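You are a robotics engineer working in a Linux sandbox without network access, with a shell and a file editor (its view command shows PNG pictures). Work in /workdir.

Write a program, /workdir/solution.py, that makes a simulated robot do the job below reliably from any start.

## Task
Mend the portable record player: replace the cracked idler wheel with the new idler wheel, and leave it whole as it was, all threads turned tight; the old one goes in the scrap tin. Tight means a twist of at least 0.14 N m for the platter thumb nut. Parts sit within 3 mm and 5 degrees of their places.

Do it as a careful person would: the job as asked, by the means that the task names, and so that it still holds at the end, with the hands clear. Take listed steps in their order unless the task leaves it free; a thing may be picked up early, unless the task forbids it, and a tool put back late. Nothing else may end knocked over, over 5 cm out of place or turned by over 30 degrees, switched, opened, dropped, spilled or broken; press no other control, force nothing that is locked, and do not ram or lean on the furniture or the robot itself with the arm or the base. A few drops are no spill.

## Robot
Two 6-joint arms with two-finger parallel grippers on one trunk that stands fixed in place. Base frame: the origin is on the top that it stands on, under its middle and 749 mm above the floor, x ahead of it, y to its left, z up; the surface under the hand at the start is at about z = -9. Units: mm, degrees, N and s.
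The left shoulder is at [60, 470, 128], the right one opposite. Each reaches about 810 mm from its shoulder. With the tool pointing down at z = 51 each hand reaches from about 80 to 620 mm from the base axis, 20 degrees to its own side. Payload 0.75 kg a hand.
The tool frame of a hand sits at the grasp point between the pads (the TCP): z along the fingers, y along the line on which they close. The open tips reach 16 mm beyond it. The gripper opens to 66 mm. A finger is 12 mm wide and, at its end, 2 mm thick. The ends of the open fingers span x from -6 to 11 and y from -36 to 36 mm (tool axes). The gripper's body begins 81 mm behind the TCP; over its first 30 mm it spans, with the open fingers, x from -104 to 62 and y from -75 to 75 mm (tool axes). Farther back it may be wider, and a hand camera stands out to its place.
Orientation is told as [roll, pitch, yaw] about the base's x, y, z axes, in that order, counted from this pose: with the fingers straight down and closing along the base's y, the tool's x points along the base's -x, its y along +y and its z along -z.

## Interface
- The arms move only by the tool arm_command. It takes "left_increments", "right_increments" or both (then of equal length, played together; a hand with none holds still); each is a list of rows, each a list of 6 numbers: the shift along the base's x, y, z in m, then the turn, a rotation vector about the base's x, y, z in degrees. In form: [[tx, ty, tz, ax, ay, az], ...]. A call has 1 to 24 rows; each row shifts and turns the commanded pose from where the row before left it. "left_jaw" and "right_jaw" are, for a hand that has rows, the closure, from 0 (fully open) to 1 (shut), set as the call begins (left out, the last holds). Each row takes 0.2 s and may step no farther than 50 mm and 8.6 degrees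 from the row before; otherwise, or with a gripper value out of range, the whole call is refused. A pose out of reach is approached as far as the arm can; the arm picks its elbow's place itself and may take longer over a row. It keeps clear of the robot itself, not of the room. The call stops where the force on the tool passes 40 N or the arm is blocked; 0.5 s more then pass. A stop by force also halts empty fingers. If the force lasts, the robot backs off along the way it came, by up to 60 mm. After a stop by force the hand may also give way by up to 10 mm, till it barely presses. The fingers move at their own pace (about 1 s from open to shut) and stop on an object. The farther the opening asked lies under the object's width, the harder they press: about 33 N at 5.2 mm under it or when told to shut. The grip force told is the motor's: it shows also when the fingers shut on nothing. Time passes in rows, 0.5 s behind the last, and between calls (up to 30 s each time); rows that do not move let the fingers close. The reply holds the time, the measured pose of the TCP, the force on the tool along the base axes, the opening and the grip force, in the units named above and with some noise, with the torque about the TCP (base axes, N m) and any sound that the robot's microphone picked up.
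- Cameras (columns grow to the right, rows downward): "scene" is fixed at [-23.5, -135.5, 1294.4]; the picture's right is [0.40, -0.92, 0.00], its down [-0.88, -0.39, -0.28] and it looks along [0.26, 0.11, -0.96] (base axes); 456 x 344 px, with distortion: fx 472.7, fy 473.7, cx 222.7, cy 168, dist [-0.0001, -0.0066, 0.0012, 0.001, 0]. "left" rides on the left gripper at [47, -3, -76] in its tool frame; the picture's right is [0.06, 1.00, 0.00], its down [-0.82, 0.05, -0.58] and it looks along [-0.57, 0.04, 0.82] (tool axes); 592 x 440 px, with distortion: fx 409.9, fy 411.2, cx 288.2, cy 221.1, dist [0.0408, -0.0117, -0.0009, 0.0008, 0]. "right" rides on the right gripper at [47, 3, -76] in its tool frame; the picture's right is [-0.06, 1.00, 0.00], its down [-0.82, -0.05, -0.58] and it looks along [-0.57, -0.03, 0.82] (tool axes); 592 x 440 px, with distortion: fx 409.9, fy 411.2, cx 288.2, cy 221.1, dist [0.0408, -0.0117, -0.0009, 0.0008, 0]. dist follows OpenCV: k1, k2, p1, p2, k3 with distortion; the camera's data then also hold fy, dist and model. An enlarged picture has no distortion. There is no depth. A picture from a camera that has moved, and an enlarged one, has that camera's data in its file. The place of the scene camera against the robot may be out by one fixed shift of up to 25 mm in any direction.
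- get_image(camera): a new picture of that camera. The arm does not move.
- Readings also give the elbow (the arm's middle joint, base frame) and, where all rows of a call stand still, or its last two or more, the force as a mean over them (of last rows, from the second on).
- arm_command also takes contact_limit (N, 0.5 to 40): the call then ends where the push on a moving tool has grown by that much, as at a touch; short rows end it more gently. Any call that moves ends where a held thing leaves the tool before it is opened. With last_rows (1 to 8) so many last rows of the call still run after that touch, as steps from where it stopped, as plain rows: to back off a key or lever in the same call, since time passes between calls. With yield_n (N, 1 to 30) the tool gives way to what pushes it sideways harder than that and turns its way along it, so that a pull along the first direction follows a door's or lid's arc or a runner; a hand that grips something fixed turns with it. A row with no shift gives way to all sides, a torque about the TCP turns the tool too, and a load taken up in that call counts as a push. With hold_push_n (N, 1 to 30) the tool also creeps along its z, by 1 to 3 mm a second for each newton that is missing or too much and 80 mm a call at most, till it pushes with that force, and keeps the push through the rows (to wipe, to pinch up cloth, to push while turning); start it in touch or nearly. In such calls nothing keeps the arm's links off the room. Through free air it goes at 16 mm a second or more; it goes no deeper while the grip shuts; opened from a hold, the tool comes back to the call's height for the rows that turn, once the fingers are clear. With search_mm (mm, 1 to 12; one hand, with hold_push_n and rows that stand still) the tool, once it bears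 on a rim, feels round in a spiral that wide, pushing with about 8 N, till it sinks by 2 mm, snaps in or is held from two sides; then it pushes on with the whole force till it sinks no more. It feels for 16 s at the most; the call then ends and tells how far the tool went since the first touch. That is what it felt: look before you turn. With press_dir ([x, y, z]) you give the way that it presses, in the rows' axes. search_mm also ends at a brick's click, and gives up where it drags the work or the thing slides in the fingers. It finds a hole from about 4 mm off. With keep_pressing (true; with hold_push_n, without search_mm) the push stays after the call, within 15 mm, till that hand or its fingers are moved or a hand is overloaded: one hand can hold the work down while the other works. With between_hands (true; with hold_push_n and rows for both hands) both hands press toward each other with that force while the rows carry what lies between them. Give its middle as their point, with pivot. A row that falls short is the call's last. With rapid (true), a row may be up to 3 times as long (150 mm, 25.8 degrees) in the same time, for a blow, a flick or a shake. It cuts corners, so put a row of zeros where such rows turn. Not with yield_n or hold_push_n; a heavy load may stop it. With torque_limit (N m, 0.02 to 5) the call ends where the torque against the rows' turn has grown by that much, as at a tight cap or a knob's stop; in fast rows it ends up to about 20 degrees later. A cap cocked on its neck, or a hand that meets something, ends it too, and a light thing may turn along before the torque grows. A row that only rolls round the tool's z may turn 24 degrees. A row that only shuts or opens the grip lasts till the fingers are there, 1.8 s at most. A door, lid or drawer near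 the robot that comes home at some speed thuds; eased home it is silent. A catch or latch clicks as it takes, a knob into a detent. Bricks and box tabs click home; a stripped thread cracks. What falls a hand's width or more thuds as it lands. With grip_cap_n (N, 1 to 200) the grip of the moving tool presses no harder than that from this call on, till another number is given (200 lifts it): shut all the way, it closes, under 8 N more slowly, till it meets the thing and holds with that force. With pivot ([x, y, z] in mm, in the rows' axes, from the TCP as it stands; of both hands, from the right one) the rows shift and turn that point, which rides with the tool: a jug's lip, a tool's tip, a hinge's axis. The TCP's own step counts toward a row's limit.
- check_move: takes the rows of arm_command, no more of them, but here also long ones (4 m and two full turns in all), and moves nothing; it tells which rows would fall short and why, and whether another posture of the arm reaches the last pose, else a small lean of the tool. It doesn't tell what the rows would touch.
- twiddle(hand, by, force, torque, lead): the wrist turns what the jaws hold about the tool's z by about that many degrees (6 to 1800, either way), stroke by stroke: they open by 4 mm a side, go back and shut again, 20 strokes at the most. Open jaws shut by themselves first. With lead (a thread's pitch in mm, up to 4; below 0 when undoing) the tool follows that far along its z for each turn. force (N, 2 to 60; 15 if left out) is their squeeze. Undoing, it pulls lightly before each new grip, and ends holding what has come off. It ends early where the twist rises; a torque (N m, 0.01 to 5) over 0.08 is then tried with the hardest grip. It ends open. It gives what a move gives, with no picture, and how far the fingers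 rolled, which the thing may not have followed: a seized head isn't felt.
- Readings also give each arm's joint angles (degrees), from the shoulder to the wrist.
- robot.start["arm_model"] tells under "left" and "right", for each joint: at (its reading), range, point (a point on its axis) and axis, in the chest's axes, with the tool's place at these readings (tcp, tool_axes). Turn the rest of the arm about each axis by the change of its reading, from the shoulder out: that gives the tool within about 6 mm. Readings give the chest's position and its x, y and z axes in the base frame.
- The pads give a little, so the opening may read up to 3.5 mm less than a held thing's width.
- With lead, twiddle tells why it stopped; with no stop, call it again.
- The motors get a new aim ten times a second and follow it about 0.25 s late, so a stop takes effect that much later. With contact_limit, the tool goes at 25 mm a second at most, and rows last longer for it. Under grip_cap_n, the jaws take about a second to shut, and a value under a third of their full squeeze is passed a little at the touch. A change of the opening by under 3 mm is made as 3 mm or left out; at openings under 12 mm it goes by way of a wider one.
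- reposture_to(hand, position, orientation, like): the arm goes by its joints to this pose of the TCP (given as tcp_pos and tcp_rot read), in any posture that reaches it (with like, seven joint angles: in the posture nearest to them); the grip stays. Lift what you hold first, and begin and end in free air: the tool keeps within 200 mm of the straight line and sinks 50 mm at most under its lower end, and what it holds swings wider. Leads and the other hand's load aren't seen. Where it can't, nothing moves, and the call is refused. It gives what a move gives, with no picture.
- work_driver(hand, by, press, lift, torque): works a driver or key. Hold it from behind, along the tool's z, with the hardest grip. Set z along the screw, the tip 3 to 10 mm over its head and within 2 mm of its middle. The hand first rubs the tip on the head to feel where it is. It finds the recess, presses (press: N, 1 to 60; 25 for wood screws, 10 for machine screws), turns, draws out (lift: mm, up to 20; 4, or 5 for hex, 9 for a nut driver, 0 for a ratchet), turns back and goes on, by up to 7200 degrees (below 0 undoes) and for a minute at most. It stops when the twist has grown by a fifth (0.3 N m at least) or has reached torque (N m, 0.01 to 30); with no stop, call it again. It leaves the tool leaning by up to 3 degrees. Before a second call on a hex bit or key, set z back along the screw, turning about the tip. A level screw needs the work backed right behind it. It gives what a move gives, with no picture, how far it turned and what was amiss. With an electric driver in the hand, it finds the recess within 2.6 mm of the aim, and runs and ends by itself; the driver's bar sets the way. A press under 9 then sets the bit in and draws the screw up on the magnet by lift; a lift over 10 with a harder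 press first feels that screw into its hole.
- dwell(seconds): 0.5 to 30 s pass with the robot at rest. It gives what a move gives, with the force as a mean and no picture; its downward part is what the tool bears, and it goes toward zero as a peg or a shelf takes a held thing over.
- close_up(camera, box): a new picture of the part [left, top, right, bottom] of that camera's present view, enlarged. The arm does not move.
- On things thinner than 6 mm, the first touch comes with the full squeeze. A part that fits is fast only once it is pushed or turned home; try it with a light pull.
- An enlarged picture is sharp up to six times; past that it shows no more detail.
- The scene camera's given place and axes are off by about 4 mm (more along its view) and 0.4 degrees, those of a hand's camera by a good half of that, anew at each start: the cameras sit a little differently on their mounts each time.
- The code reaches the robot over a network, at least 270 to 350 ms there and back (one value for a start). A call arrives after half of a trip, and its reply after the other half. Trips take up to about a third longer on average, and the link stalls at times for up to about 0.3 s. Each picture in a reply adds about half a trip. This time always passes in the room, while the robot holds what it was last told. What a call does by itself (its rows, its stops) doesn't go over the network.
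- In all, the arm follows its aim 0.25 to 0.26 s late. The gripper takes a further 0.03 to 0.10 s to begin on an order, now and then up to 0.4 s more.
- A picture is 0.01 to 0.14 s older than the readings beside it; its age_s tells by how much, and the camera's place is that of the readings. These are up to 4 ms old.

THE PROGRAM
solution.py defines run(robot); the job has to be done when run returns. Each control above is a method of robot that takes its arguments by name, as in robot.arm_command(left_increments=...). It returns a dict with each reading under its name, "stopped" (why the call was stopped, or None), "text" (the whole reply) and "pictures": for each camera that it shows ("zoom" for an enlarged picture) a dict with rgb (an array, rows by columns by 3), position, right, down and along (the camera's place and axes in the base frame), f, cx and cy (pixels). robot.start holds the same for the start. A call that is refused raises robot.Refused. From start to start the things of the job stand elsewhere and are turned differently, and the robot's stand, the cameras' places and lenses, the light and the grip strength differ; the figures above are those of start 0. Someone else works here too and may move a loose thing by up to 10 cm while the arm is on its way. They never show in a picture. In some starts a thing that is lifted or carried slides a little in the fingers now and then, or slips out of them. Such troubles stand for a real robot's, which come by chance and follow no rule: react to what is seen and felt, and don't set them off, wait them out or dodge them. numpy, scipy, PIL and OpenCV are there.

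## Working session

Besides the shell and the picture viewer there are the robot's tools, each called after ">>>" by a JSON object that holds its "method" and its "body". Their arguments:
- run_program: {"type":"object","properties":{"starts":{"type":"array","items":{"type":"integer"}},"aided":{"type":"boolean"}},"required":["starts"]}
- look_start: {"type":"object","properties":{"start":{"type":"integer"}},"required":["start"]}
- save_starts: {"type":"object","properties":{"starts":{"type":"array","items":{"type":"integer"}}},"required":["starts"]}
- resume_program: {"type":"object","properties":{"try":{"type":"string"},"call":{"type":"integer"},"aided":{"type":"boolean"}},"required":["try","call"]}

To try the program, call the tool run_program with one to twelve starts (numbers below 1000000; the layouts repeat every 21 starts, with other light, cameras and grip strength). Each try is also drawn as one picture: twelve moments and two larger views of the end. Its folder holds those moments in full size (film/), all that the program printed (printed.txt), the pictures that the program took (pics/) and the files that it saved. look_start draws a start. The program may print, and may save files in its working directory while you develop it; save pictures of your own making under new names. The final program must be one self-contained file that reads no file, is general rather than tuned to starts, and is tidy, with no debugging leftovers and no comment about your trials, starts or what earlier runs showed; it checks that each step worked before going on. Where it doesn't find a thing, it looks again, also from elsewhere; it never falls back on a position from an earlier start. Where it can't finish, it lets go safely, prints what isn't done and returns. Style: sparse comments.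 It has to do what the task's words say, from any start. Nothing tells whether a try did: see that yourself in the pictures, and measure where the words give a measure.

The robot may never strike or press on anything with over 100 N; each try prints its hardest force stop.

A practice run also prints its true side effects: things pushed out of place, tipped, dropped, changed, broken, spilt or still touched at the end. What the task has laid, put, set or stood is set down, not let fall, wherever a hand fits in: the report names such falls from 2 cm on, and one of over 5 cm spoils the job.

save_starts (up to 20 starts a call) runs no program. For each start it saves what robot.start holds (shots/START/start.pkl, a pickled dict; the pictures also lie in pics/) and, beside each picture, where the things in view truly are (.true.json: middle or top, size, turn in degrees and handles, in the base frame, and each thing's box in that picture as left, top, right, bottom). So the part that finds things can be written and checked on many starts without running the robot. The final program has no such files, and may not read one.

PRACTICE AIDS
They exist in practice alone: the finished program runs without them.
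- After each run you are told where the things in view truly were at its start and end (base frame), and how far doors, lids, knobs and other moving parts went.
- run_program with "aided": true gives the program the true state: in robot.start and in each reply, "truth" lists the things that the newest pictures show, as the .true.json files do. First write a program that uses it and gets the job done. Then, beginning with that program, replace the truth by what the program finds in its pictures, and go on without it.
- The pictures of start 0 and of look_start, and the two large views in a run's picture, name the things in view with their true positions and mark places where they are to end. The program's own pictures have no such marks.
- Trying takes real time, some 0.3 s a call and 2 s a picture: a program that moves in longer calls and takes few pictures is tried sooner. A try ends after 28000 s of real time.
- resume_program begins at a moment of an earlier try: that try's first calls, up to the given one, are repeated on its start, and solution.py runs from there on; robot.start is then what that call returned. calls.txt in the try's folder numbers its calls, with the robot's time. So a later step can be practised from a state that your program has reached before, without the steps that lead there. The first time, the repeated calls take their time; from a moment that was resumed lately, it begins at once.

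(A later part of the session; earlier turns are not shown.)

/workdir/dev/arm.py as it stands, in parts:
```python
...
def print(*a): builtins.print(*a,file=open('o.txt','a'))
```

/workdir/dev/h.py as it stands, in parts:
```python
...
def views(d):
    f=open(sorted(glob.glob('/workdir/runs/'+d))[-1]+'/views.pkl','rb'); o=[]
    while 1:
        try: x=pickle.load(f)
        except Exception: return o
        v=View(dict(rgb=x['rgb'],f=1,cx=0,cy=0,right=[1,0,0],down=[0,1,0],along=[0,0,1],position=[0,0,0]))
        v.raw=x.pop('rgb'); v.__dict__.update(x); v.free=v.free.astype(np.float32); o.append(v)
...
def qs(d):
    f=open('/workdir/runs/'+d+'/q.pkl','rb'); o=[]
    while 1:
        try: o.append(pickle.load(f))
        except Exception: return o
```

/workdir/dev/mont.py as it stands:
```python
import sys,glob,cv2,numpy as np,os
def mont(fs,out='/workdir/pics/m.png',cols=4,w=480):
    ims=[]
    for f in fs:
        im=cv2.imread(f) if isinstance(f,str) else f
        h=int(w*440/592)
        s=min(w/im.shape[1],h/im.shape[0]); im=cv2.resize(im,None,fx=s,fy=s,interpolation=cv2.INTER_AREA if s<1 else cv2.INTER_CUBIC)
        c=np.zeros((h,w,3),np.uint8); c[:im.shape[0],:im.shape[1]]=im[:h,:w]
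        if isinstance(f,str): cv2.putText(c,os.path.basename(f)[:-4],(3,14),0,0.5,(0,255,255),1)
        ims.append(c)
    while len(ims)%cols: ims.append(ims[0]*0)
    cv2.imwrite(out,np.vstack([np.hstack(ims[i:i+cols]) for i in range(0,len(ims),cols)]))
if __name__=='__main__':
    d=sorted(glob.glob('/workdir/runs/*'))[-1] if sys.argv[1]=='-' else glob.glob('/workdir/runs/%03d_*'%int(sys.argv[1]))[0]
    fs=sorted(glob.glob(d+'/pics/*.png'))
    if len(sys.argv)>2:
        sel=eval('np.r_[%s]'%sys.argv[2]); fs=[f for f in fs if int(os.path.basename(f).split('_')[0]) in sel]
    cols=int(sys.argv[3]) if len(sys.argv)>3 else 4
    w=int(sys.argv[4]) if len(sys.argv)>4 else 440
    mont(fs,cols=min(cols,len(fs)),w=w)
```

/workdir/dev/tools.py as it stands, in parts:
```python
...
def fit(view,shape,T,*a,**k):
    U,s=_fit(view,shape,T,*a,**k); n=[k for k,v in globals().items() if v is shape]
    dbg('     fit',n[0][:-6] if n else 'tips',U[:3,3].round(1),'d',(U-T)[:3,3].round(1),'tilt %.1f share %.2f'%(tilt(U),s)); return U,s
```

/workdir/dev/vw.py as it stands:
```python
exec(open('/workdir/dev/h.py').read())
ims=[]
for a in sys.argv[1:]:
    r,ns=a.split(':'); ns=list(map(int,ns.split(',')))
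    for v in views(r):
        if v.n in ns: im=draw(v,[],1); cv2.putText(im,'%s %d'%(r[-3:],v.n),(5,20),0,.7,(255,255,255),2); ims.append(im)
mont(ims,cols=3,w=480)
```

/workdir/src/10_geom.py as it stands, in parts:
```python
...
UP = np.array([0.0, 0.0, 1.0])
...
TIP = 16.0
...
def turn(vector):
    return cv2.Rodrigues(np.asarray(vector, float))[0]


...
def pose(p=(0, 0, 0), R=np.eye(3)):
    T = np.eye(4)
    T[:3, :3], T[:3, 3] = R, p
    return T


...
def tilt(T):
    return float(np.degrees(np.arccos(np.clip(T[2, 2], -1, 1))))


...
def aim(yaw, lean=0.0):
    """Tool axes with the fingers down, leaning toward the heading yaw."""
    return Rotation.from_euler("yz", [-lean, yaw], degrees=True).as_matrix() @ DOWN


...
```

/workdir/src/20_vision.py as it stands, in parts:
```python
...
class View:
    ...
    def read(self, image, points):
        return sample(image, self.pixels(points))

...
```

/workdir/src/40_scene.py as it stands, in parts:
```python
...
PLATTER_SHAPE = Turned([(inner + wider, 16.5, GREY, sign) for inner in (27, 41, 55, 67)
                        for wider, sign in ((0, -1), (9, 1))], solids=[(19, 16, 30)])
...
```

View /workdir/pics/m.png

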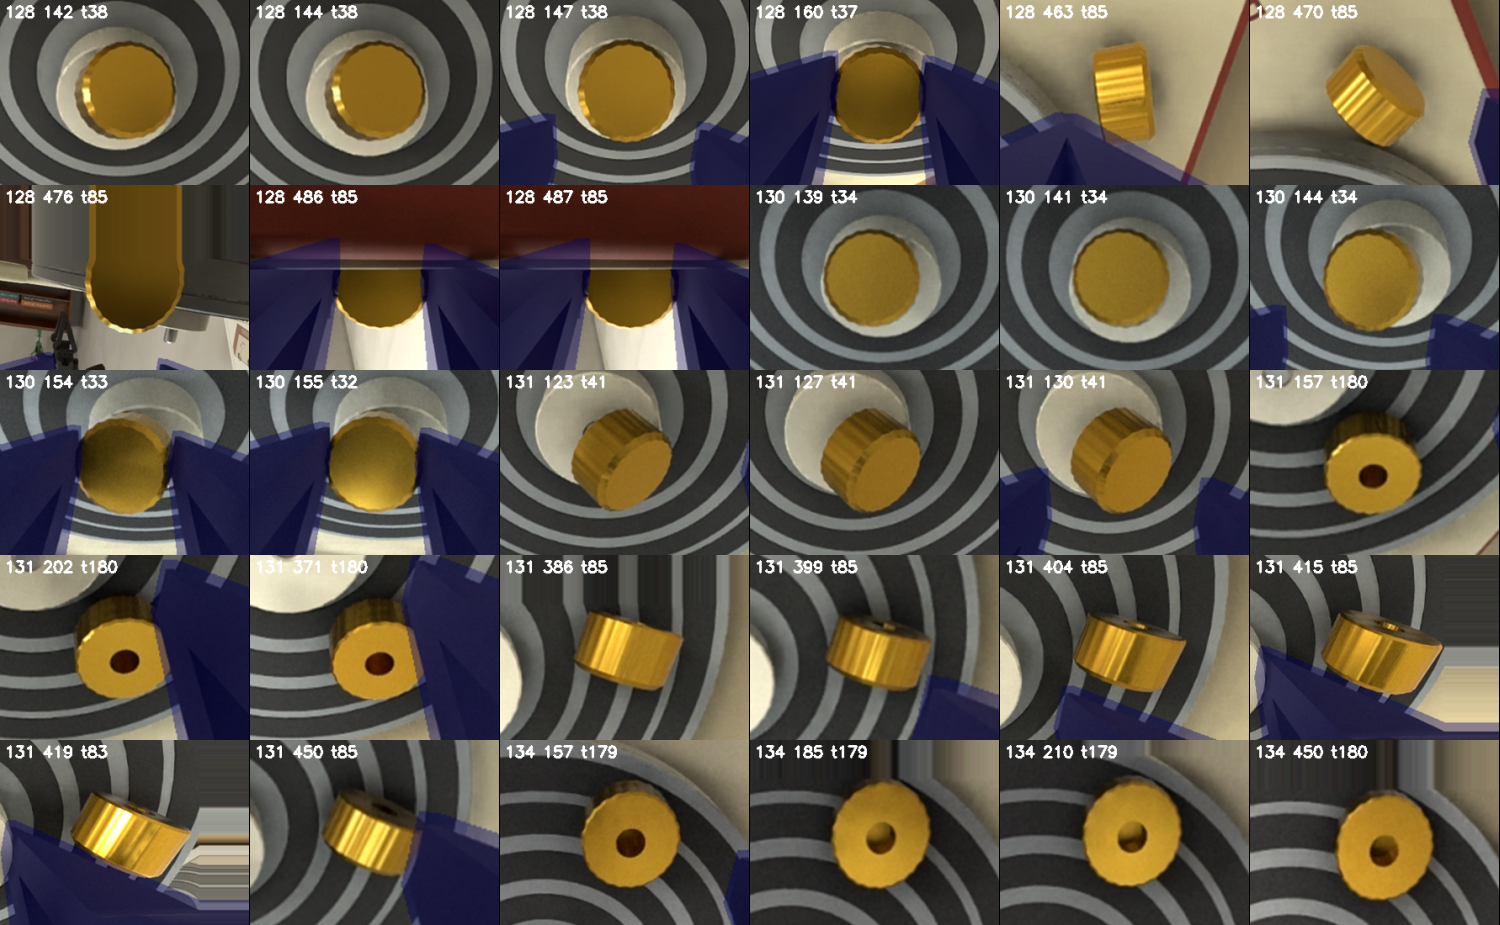

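```bash
cd /workdir && grep -B14 -A12 "TROUBLE see_hold" runs/026_start127/o.txt | cut -c1-170; echo ....; grep -B9 "TROUBLE pick the right" runs/026_start130/o.txt | cut -c1-170;  echo ....; grep -m1 -B8 -A3 "out of reach" runs/026_start138/o.txt | cut -c1-220; echo ....; grep -B4 -A1 "!!.*passed its" runs/026_start137/o.txt | cut -c1-170; grep -h "located.*wheel" runs/026_*/o.txt | awk '$NF>3'
```

```text
338 l 1 537.0 [373.6   9.  124.5]  qe [-0.35 -1.82  1.    0.2  -0.29 -0.15] [11.6, -19.5, 9.0] 0.05 35.8 32.4
339 l 1 538.0 [373.5   9.2 124.1]  qe [-0.38 -1.6   0.87  0.22  0.02 -0.21] [11.5, -20.6, 10.6] 0.0 35.8 33.1
340 l 1 539.0 [373.8   9.3 124. ]  qe [-0.37 -1.48  0.98  0.2   0.1  -0.11] [13.4, -22.2, 10.4] 0.03 35.8 32.9
341 l 1 540.0 [373.8   9.4 123.8]  qe [-0.36 -1.42  1.19  0.2   0.03 -0.12] [13.8, -21.1, 11.3] 0.02 35.8 33.5
342 l 1 541.0 [373.7   9.4 123.7]  qe [-0.37 -1.43  1.55  0.21 -0.23 -0.13] [13.0, -21.0, 12.5] 0.03 35.8 32.9
343 l 1 542.0 [373.7   9.5 123.5]  qe [ 0.01 -1.7  -0.45  0.    0.2  -0.  ] [0.6, -0.3, -0.3] 0.01 35.8 32.5
< sink 18.847501837375123
344 l 4 543.7 [372.9  10.5 138.1] err [-0.8  1.  -2.6] [ 0.6  0.3 -0. ] qe [-0.04 -3.64 -0.54  0.1  -0.21 -0.04] [-0.6, 1.0, -10.8] -0.02 35.8 33.1
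345 l 1 544.7 [371.8  12.2 155.9] err [-1.1  1.7 -2. ] [ 0.4  0.3 -0. ] qe [-0.03 -3.24 -1.13  0.08  0.18  0.02] [-0.4, 1.0, -9.5] 0.02 35.8 33.0
346 l 2 546.0 [371.4  12.5 156.4] err [-1.6  1.8 -3.4] [ 0.4  0.4 -0. ] qe [-0.01 -0.07 -1.54  0.12  0.49  0.26] [-10.2, 17.5, -8.2] -0.05 35.8 32.7
> see_hold 3.0 4.0
347 look left
     fit PLATTER [370.7  14.1 123.6] d [-0.5  1.2  3.6] tilt 0.9 share 0.23
     fit PLATTER [370.7  14.  123.6] d [-0.5  1.1  3.6] tilt 0.7 share 0.22
< TROUBLE see_hold the platter does not sit well in the fingers
> recover
348 look left
349 l 1 548.1 [371.   13.1 156.2]  qe [ 0.03 -1.81 -0.21 -0.05 -0.16  0.09] [5.2, -8.8, 1.3] 0.04 35.8 32.8
350 l 4 549.7 [371.   13.1 156.2]  qe [ 0.02 -1.81 -0.2  -0.03 -0.17 -0.02] [6.4, -9.9, 0.7] 0.03 35.8 32.8
351 l 3 551.1 [370.8  14.  163.6] err [-0.3  1.  -4.6] [ 0.7  0.4 -0.1] qe [ 0.02 -0.69 -0.67  0.04 -0.04  0.07] [-13.9, 20.4, -8.5] -0.02 35.8 33.2
352 l 8 553.7 [405.9 209.4 159.8] err [ 1.8 -1.2  0.9] [ 0.1 -0.  -0.2] qe [-0.16 -3.1   0.8   0.21 -0.6   0.01] [12.4, -10.2, 0.1] 0.03 35.8 33.2
353 l 5 555.5 [403.8 212.8  50.2] err [-0.3  2.2 -1.6] [0.2 0.2 0.5] qe [-0.01 -0.25 -0.17 -0.06 -0.21 -0.2 ] [3.3, -0.7, 3.3] 0.04 35.8 33.1
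> see_hold 3.0 4.0
354 look left
     fit PLATTER [402.7 214.   16.4] d [-1.4  0.9  3.4] tilt 1.9 share 0.22
     fit PLATTER [402.9 214.2  16.3] d [-1.2  1.1  3.3] tilt 1.8 share 0.24
< TROUBLE see_hold the platter does not sit well in the fingers
> sink [404.4 210.7   0.5]
355 l 1 557.3 [403.9 211.9  48. ]  qe [ 0.05 -0.14 -0.4   0.06  0.01 -0.14] [1.0, -1.0, 3.8] 0.02 35.8 32.5
356 l 1 558.3 [403.9 211.8  46.3]  qe [ 0.12 -0.06 -0.44  0.07 -0.13 -0.18] [-3.6, 4.5, 4.4] 0.04 35.8 32.9
357 l 1 559.3 [403.9 211.8  45.1]  qe [ 0.21  0.08 -0.46  0.04 -0.34 -0.07] [-4.8, 4.2, 4.6] 0.08 35.8 33.0
358 l 1 560.3 [403.8 210.7  41.9]  qe [ 0.15 -0.12 -0.4   0.1  -0.42 -0.27] [-4.7, 5.8, 4.0] 0.05 35.8 33.6
359 l 1 561.3 [404.2 209.3  40.2]  qe [ 0.03 -0.13 -0.35  0.12 -0.26 -0.32] [-2.0, 2.8, 3.4] 0.09 35.8 33.1
360 l 1 562.3 [404.3 209.2  40.1]  qe [-0.08 -0.05 -0.04  0.18 -0.65 -0.56] [-2.9, 3.5, 4.4] 0.09 35.8 32.7
361 l 1 563.3 [405.3 208.5  38.5]  qe [-0.15 -0.15  0.16  0.17 -0.44 -0.44] [1.7, -1.1, 4.6] 0.01 35.8 33.1
362 l 1 564.4 [404.9 208.6  37.4]  qe [-0.26 -0.18  0.39  0.21 -0.55 -0.6 ] [3.2, -2.1, 6.4] 0.09 35.8 33.3
363 l 1 565.4 [404.6 209.1  35.9]  qe [-0.31 -0.14  0.42  0.13 -0.41 -0.7 ] [5.5, -5.6, 14.7] 0.12 35.8 33.3
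364 l 1 566.4 [404.6 209.1  35.9]  qe [-0.39  0.02  0.58  0.17 -0.54 -0.81] [4.8, -4.5, 16.3] 0.08 35.8 33.3
365 l 1 567.4 [404.6 209.1  36. ]  qe [-0.   -1.49 -0.24 -0.   -0.02  0.  ] [2.3, -1.4, 0.6] 0.01 35.8 32.9
....
< prepare ('right', 35)
> locate_works right
269 r 2 450.3 [ 279.6 -206.   127. ] err [-0.7 -2.2 -3.3] [-0.1 -0.1 -0.2] qe [ 0.59 -1.76 -1.5  -0.1   0.97  0.45] [0.5, -1.5, -6.6] -0.01 66.0 0.0
270 r 13 453.8 [307.7 106.6 122. ] err [ 0.2 -4.7 -6.3] [-0.6  0.3 -0.1] qe [ 0.39  0.45 -2.96  0.08  1.29 -0.09] [-9.4, -20.4, -5.1] -0.05 66.0 0.0
271 look right
     fit COLLAR [346.7 142.4  66.6] d [-0.3 -0.1  0.2] tilt 0.0 share 0.98
     fit CAPSTAN [309.8 179.8  66.4] d [-0.5 -0.2  0. ] tilt 0.0 share 0.93
> pick new wheel right 35
272 r 2 455.7 [304.7 106.4 115.5] err [ -2.8  -1.2 -15. ] [-1.2  0.5 -0. ] qe [ 0.13 -0.15 -1.94  0.12  0.94 -0.17] [-8.5, -21.6, -5.4] 0.02 66.0 0.0
< TROUBLE pick the right hand was held back
....
423 r 1 697.0 [ 291.  -236.3   27.4]  qe [ 0.58 -0.36  0.01  2.01 -0.68 -1.77] [-0.3, -3.3, 1.5] 0.08 53.0 0.1
424 r 4 699.0 [ 291.3 -235.1   28.6]  qe [ 0.33 -0.29  0.02  1.78 -0.29 -1.82] [-0.9, 0.1, 0.5] -0.01 38.7 32.8
> see_hold 0.2 0.5
425 look right
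     fit WHEEL [ 296.2 -230.1   12.8] d [ 0.7 -0.5  0.2] tilt 32.5 share 0.67
< hold new wheel [ 3.9  0.2 16.5] [-5.5 -1.9] lean 10 true tilt 35
426 r 20 704.6 [ 292.4 -233.6   46.8] err [1.3 1.5 1.8] [ 1.7 -0.7  0.4] qe [   0.92   -1.8    -0.5  -285.34   -1.92  285.87] [7.8, 8.9, -4.2] 0.12 38.7 32.8
> set_down [284.6  70.4  65.3]
  !! 427 right hand out of reach, approached as far as the arm can: row 2 (row 2: the arm can't take that pose from this posture; short by 5.0 mm and 2.0 degrees)
428 r 18 708.7 [ 291.5 -232.    49.4] err [ -0.9   1.6 -84.1] [0.5 0.1 0.4] qe [ 0.02 -1.   -0.19 -0.64 -0.4   0.8 ] [0.2, 2.4, -1.0] 0.1 38.7 32.7
< TROUBLE set_down the right hand was stopped: out of reach
< TROUBLE prepare the right hand was stopped: out of reach
....
     fit NUT [481.4 -21.7  66.6] d [ 0.4 -3.7 -1.1] tilt 1.2 share 0.18
     fit NUT [509.1  20.6   2.7] d [-1.9  5.6 -0. ] tilt 0.0 share 0.17
     fit NUT [510.2  22.9   2.7] d [-0.8  7.9  0.1] tilt 10.2 share 0.27
     fit NUT [611.4 152.9 -34.6] d [ 4.6 -0.1 -0.8] tilt 26.5 share 0.83
  !! 152 stops so far: 1, the hardest at 46 N / stopped in row 13 (left hand): the force on the tool passed its limit at 46 N (the readings are from after the stop); the 
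  !! 153 stops so far: 1, the hardest at 46 N
--
154 look left
155 l 1 286.8 [550.  139.2  71.7]  qe [-0.01 -1.52 -0.33  0.05  0.22 -0.06] [14.0, -8.9, 1.7] 0.0 63.1 0.0
156 l 5 288.8 [548.6 140.9  99.7] err [-1.4  1.7 -2. ] [0.1 0.3 0. ] qe [ 0.09 -2.45 -1.71 -0.03  0.67  0.36] [-2.4, 1.0, -6.3] -0.03 63.1 0.1
> locate thumb nut
  !! 157 stops so far: 2, the hardest at 53 N / stopped in row 4 (left hand): the force on the tool passed its limit at 53 N (the readings are from after the stop); the c
158 l 4 291.8 [557.9 138.4  81.7] err [-28.4 -29.   34.7] [-2.3  1.6 -0.2] qe [-0.02 -1.6  -0.03  0.29 -0.3  -0.01] [10.2, -6.8, 3.4] -0.03 59.8 0.1
  located cracked wheel [ 428.8 -207.6    2. ] tilt 0.0 true [424.0, -211.0, 5.0] 180
  located cracked wheel [ 477.9 -290.     6.7] tilt 0.0 true [473.0, -293.0, 9.0] 180
  located new wheel [327.2 -38.4  76.7] tilt 37.3 true [323.0, -36.0, 82.0] 39
  located new wheel [ 295.8 -230.2   11.5] tilt 30.4 true [295.0, -235.0, 16.0] 33
```

```bash
cd /workdir && awk '/put the platter back/{p=1} p' runs/026_start127/o.txt | grep -E "hold|look|fit PLATTER|sink" | sed -n '5,22p'; python3 dev/vw.py 026_start127:347,354 026_start138:425
```

```text
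315 look left
     fit PLATTER [406.8 208.5   0.9] d [-0.2 -0.   0.1] tilt 0.1 share 1.00
> see_hold 0.2 0.5
328 look left
     fit PLATTER [407.4 209.1   0.9] d [ 0.7  0.3 -0.1] tilt 0.1 share 0.84
< hold platter [ 7.5  0.1 35.4] [-12.    0.2] lean 10 true tilt 0
> see_hold 3.0 4.0
332 look left
     fit PLATTER [369.6  11.5 117.3] d [ 0.1 -0.1 -0.1] tilt 0.3 share 0.84
< hold platter [ 7.4  0.1 35.5] [-11.8   0.2] lean 10 true tilt 0
> sink [373.4  10.5  68.5] 29.0 4.0
< sink 18.847501837375123
> see_hold 3.0 4.0
347 look left
     fit PLATTER [370.7  14.1 123.6] d [-0.5  1.2  3.6] tilt 0.9 share 0.23
     fit PLATTER [370.7  14.  123.6] d [-0.5  1.1  3.6] tilt 0.7 share 0.22
< TROUBLE see_hold the platter does not sit well in the fingers
348 look left
```

View /workdir/pics/m.png

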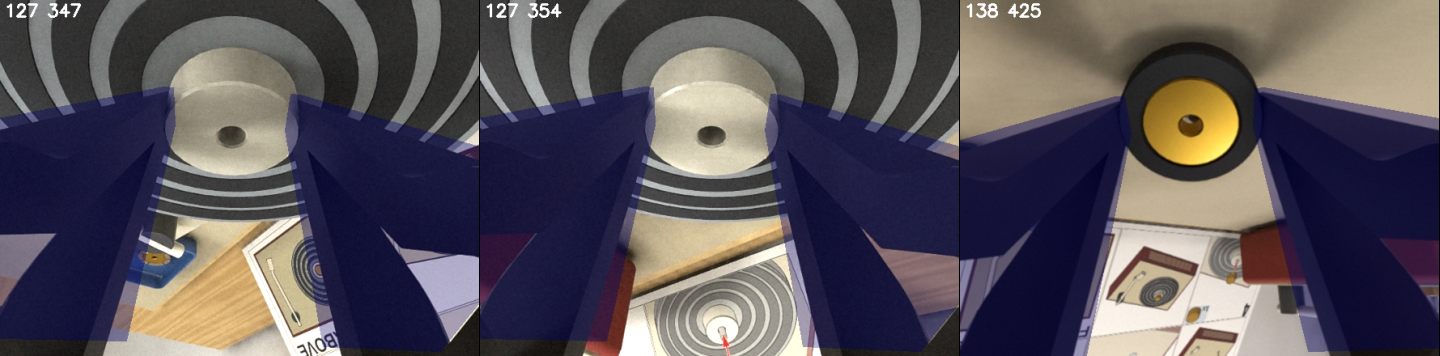

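```bash
cd /workdir && cat > dev/g4.py <<'E'
exec(open('/workdir/dev/h.py').read())
import re
for d in sorted(glob.glob('/workdir/runs/02[346]_*')):
    d=os.path.basename(d); Q=np.degrees([r[2] for r in qs(d)]); print(d[-3:],'j5',Q[:,4].min().round(),Q[:,4].max().round(),'j4',np.abs(Q[:,3]).max().round(),'j6',np.abs(Q[:,5]).max().round(),end=' | ')
print()
S={}
for d in sorted(glob.glob('/workdir/runs/02[34]_*')):
    L=open(d+'/o.txt').read().split('\n'); ctx=None
    for i,l in enumerate(L):
        if l.startswith('> '): ctx=l.split()[1]
        m=re.match(r' +fit (\w+) \[(.*?)\] d \[(.*?)\] tilt (\S+) share (\S+)',l)
        if m and 'look' in L[i-1] and ctx in('locate','pick','tighten_nut'):
            p=np.array(m[2].split(),float); dd=np.array(m[3].split(),float)
            S.setdefault((m[1],ctx,p[2]>90),[]).append((float(m[5]),np.hypot(*dd[:2])))
for k,v in S.items(): v=np.array(v); print(k,len(v),np.sort(v[:,0])[:8],np.median(v[:,0]),np.sort(v[:,1])[-5:])
v=[v for v in views('026_start127') if v.n==347][0]
hold=pose([7.4,.1,35.5],aim(0,11.8).T)
for a in (0,6,-6,12,-12,20,-20,30,-30):
    sw=pose(UP*TIP)@pose(R=turn([0,np.radians(a),0]))@pose(-UP*TIP)
    T,s=fit(v,PLATTER_SHAPE,v.tool@sw@hold,5,3,4); print(a,round(s,2),round(tilt(T),1),end=' | ')
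E
python3 dev/g4.py
```

```text
106 j5 47.0 116.0 j4 11.0 j6 150.0 | 107 j5 20.0 96.0 j4 14.0 j6 151.0 | 108 j5 15.0 99.0 j4 11.0 j6 150.0 | 110 j5 14.0 103.0 j4 20.0 j6 150.0 | 112 j5 31.0 106.0 j4 9.0 j6 150.0 | 113 j5 26.0 106.0 j4 17.0 j6 150.0 | 115 j5 38.0 106.0 j4 11.0 j6 150.0 | 116 j5 19.0 108.0 j4 36.0 j6 151.0 | 117 j5 31.0 106.0 j4 11.0 j6 150.0 | 121 j5 35.0 111.0 j4 44.0 j6 150.0 | 123 j5 4.0 98.0 j4 59.0 j6 150.0 | 124 j5 37.0 115.0 j4 10.0 j6 150.0 | 105 j5 43.0 96.0 j4 34.0 j6 150.0 | 106 j5 32.0 104.0 j4 11.0 j6 150.0 | 109 j5 4.0 108.0 j4 42.0 j6 150.0 | 111 j5 12.0 99.0 j4 26.0 j6 151.0 | 114 j5 20.0 100.0 j4 10.0 j6 150.0 | 118 j5 29.0 98.0 j4 11.0 j6 150.0 | 119 j5 27.0 98.0 j4 15.0 j6 151.0 | 120 j5 31.0 103.0 j4 11.0 j6 151.0 | 121 j5 18.0 98.0 j4 43.0 j6 150.0 | 122 j5 33.0 101.0 j4 8.0 j6 150.0 | 124 j5 37.0 104.0 j4 10.0 j6 150.0 | 126 j5 42.0 96.0 j4 34.0 j6 151.0 | 127 j5 32.0 104.0 j4 11.0 j6 150.0 | 128 j5 20.0 94.0 j4 102.0 j6 156.0 | 129 j5 13.0 99.0 j4 11.0 j6 150.0 | 130 j5 4.0 108.0 j4 46.0 j6 151.0 | 131 j5 8.0 110.0 j4 50.0 j6 150.0 | 132 j5 11.0 96.0 j4 37.0 j6 151.0 | 133 j5 21.0 108.0 j4 40.0 j6 150.0 | 134 j5 27.0 114.0 j4 57.0 j6 150.0 | 135 j5 20.0 100.0 j4 85.0 j6 150.0 | 136 j5 37.0 111.0 j4 40.0 j6 150.0 | 137 j5 56.0 108.0 j4 10.0 j6 151.0 | 138 j5 -3.0 105.0 j4 54.0 j6 150.0 | 
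('WHEEL', 'locate', np.False_) 154 [0.15 0.15 0.17 0.17 0.19 0.2  0.21 0.23] 0.94 [ 5.51  6.   10.04 11.87 12.16]
('NUT', 'locate', np.True_) 29 [0.35 0.35 0.8  0.8  0.82 0.82 0.82 0.83] 0.85 [0.54 0.54 0.57 1.58 3.69]
('NUT', 'locate', np.False_) 75 [0.78 0.82 0.82 0.82 0.82 0.85 0.85 0.85] 0.87 [0.89 0.92 1.2  1.6  1.77]
('PLATTER', 'locate', np.False_) 126 [0. 0. 0. 0. 0. 0. 0. 0.] 0.99 [10.33 11.22 11.22 12.71 12.71]
('PLATTER', 'pick', np.False_) 52 [0.05 0.97 0.97 0.97 0.97 0.98 0.98 0.98] 0.985 [0.45 0.45 0.5  0.51 5.23]
('WHEEL', 'pick', np.False_) 57 [0.64 0.69 0.71 0.73 0.77 0.77 0.77 0.77] 0.85 [1.56 1.81 2.06 4.23 4.5 ]
('NUT', 'pick', np.False_) 22 [0.65 0.73 0.75 0.75 0.77 0.78 0.78 0.78] 0.82 [0.41 0.5  0.5  0.5  0.92]
('PLATTER', 'tighten_nut', np.False_) 21 [0.97 0.97 0.97 0.97 0.97 0.98 0.98 0.98] 0.98 [0.58 0.58 0.82 0.98 1.08]
0 0.22 0.9 | 6 0.81 9.1 | -6 0.18 4.0 | 12 0.81 9.1 | -12 0.17 12.2 | 20 0.2 19.2 | -20 0.16 19.5 | 30 0.16 30.5 | -30 0.14 30.8 | 
```

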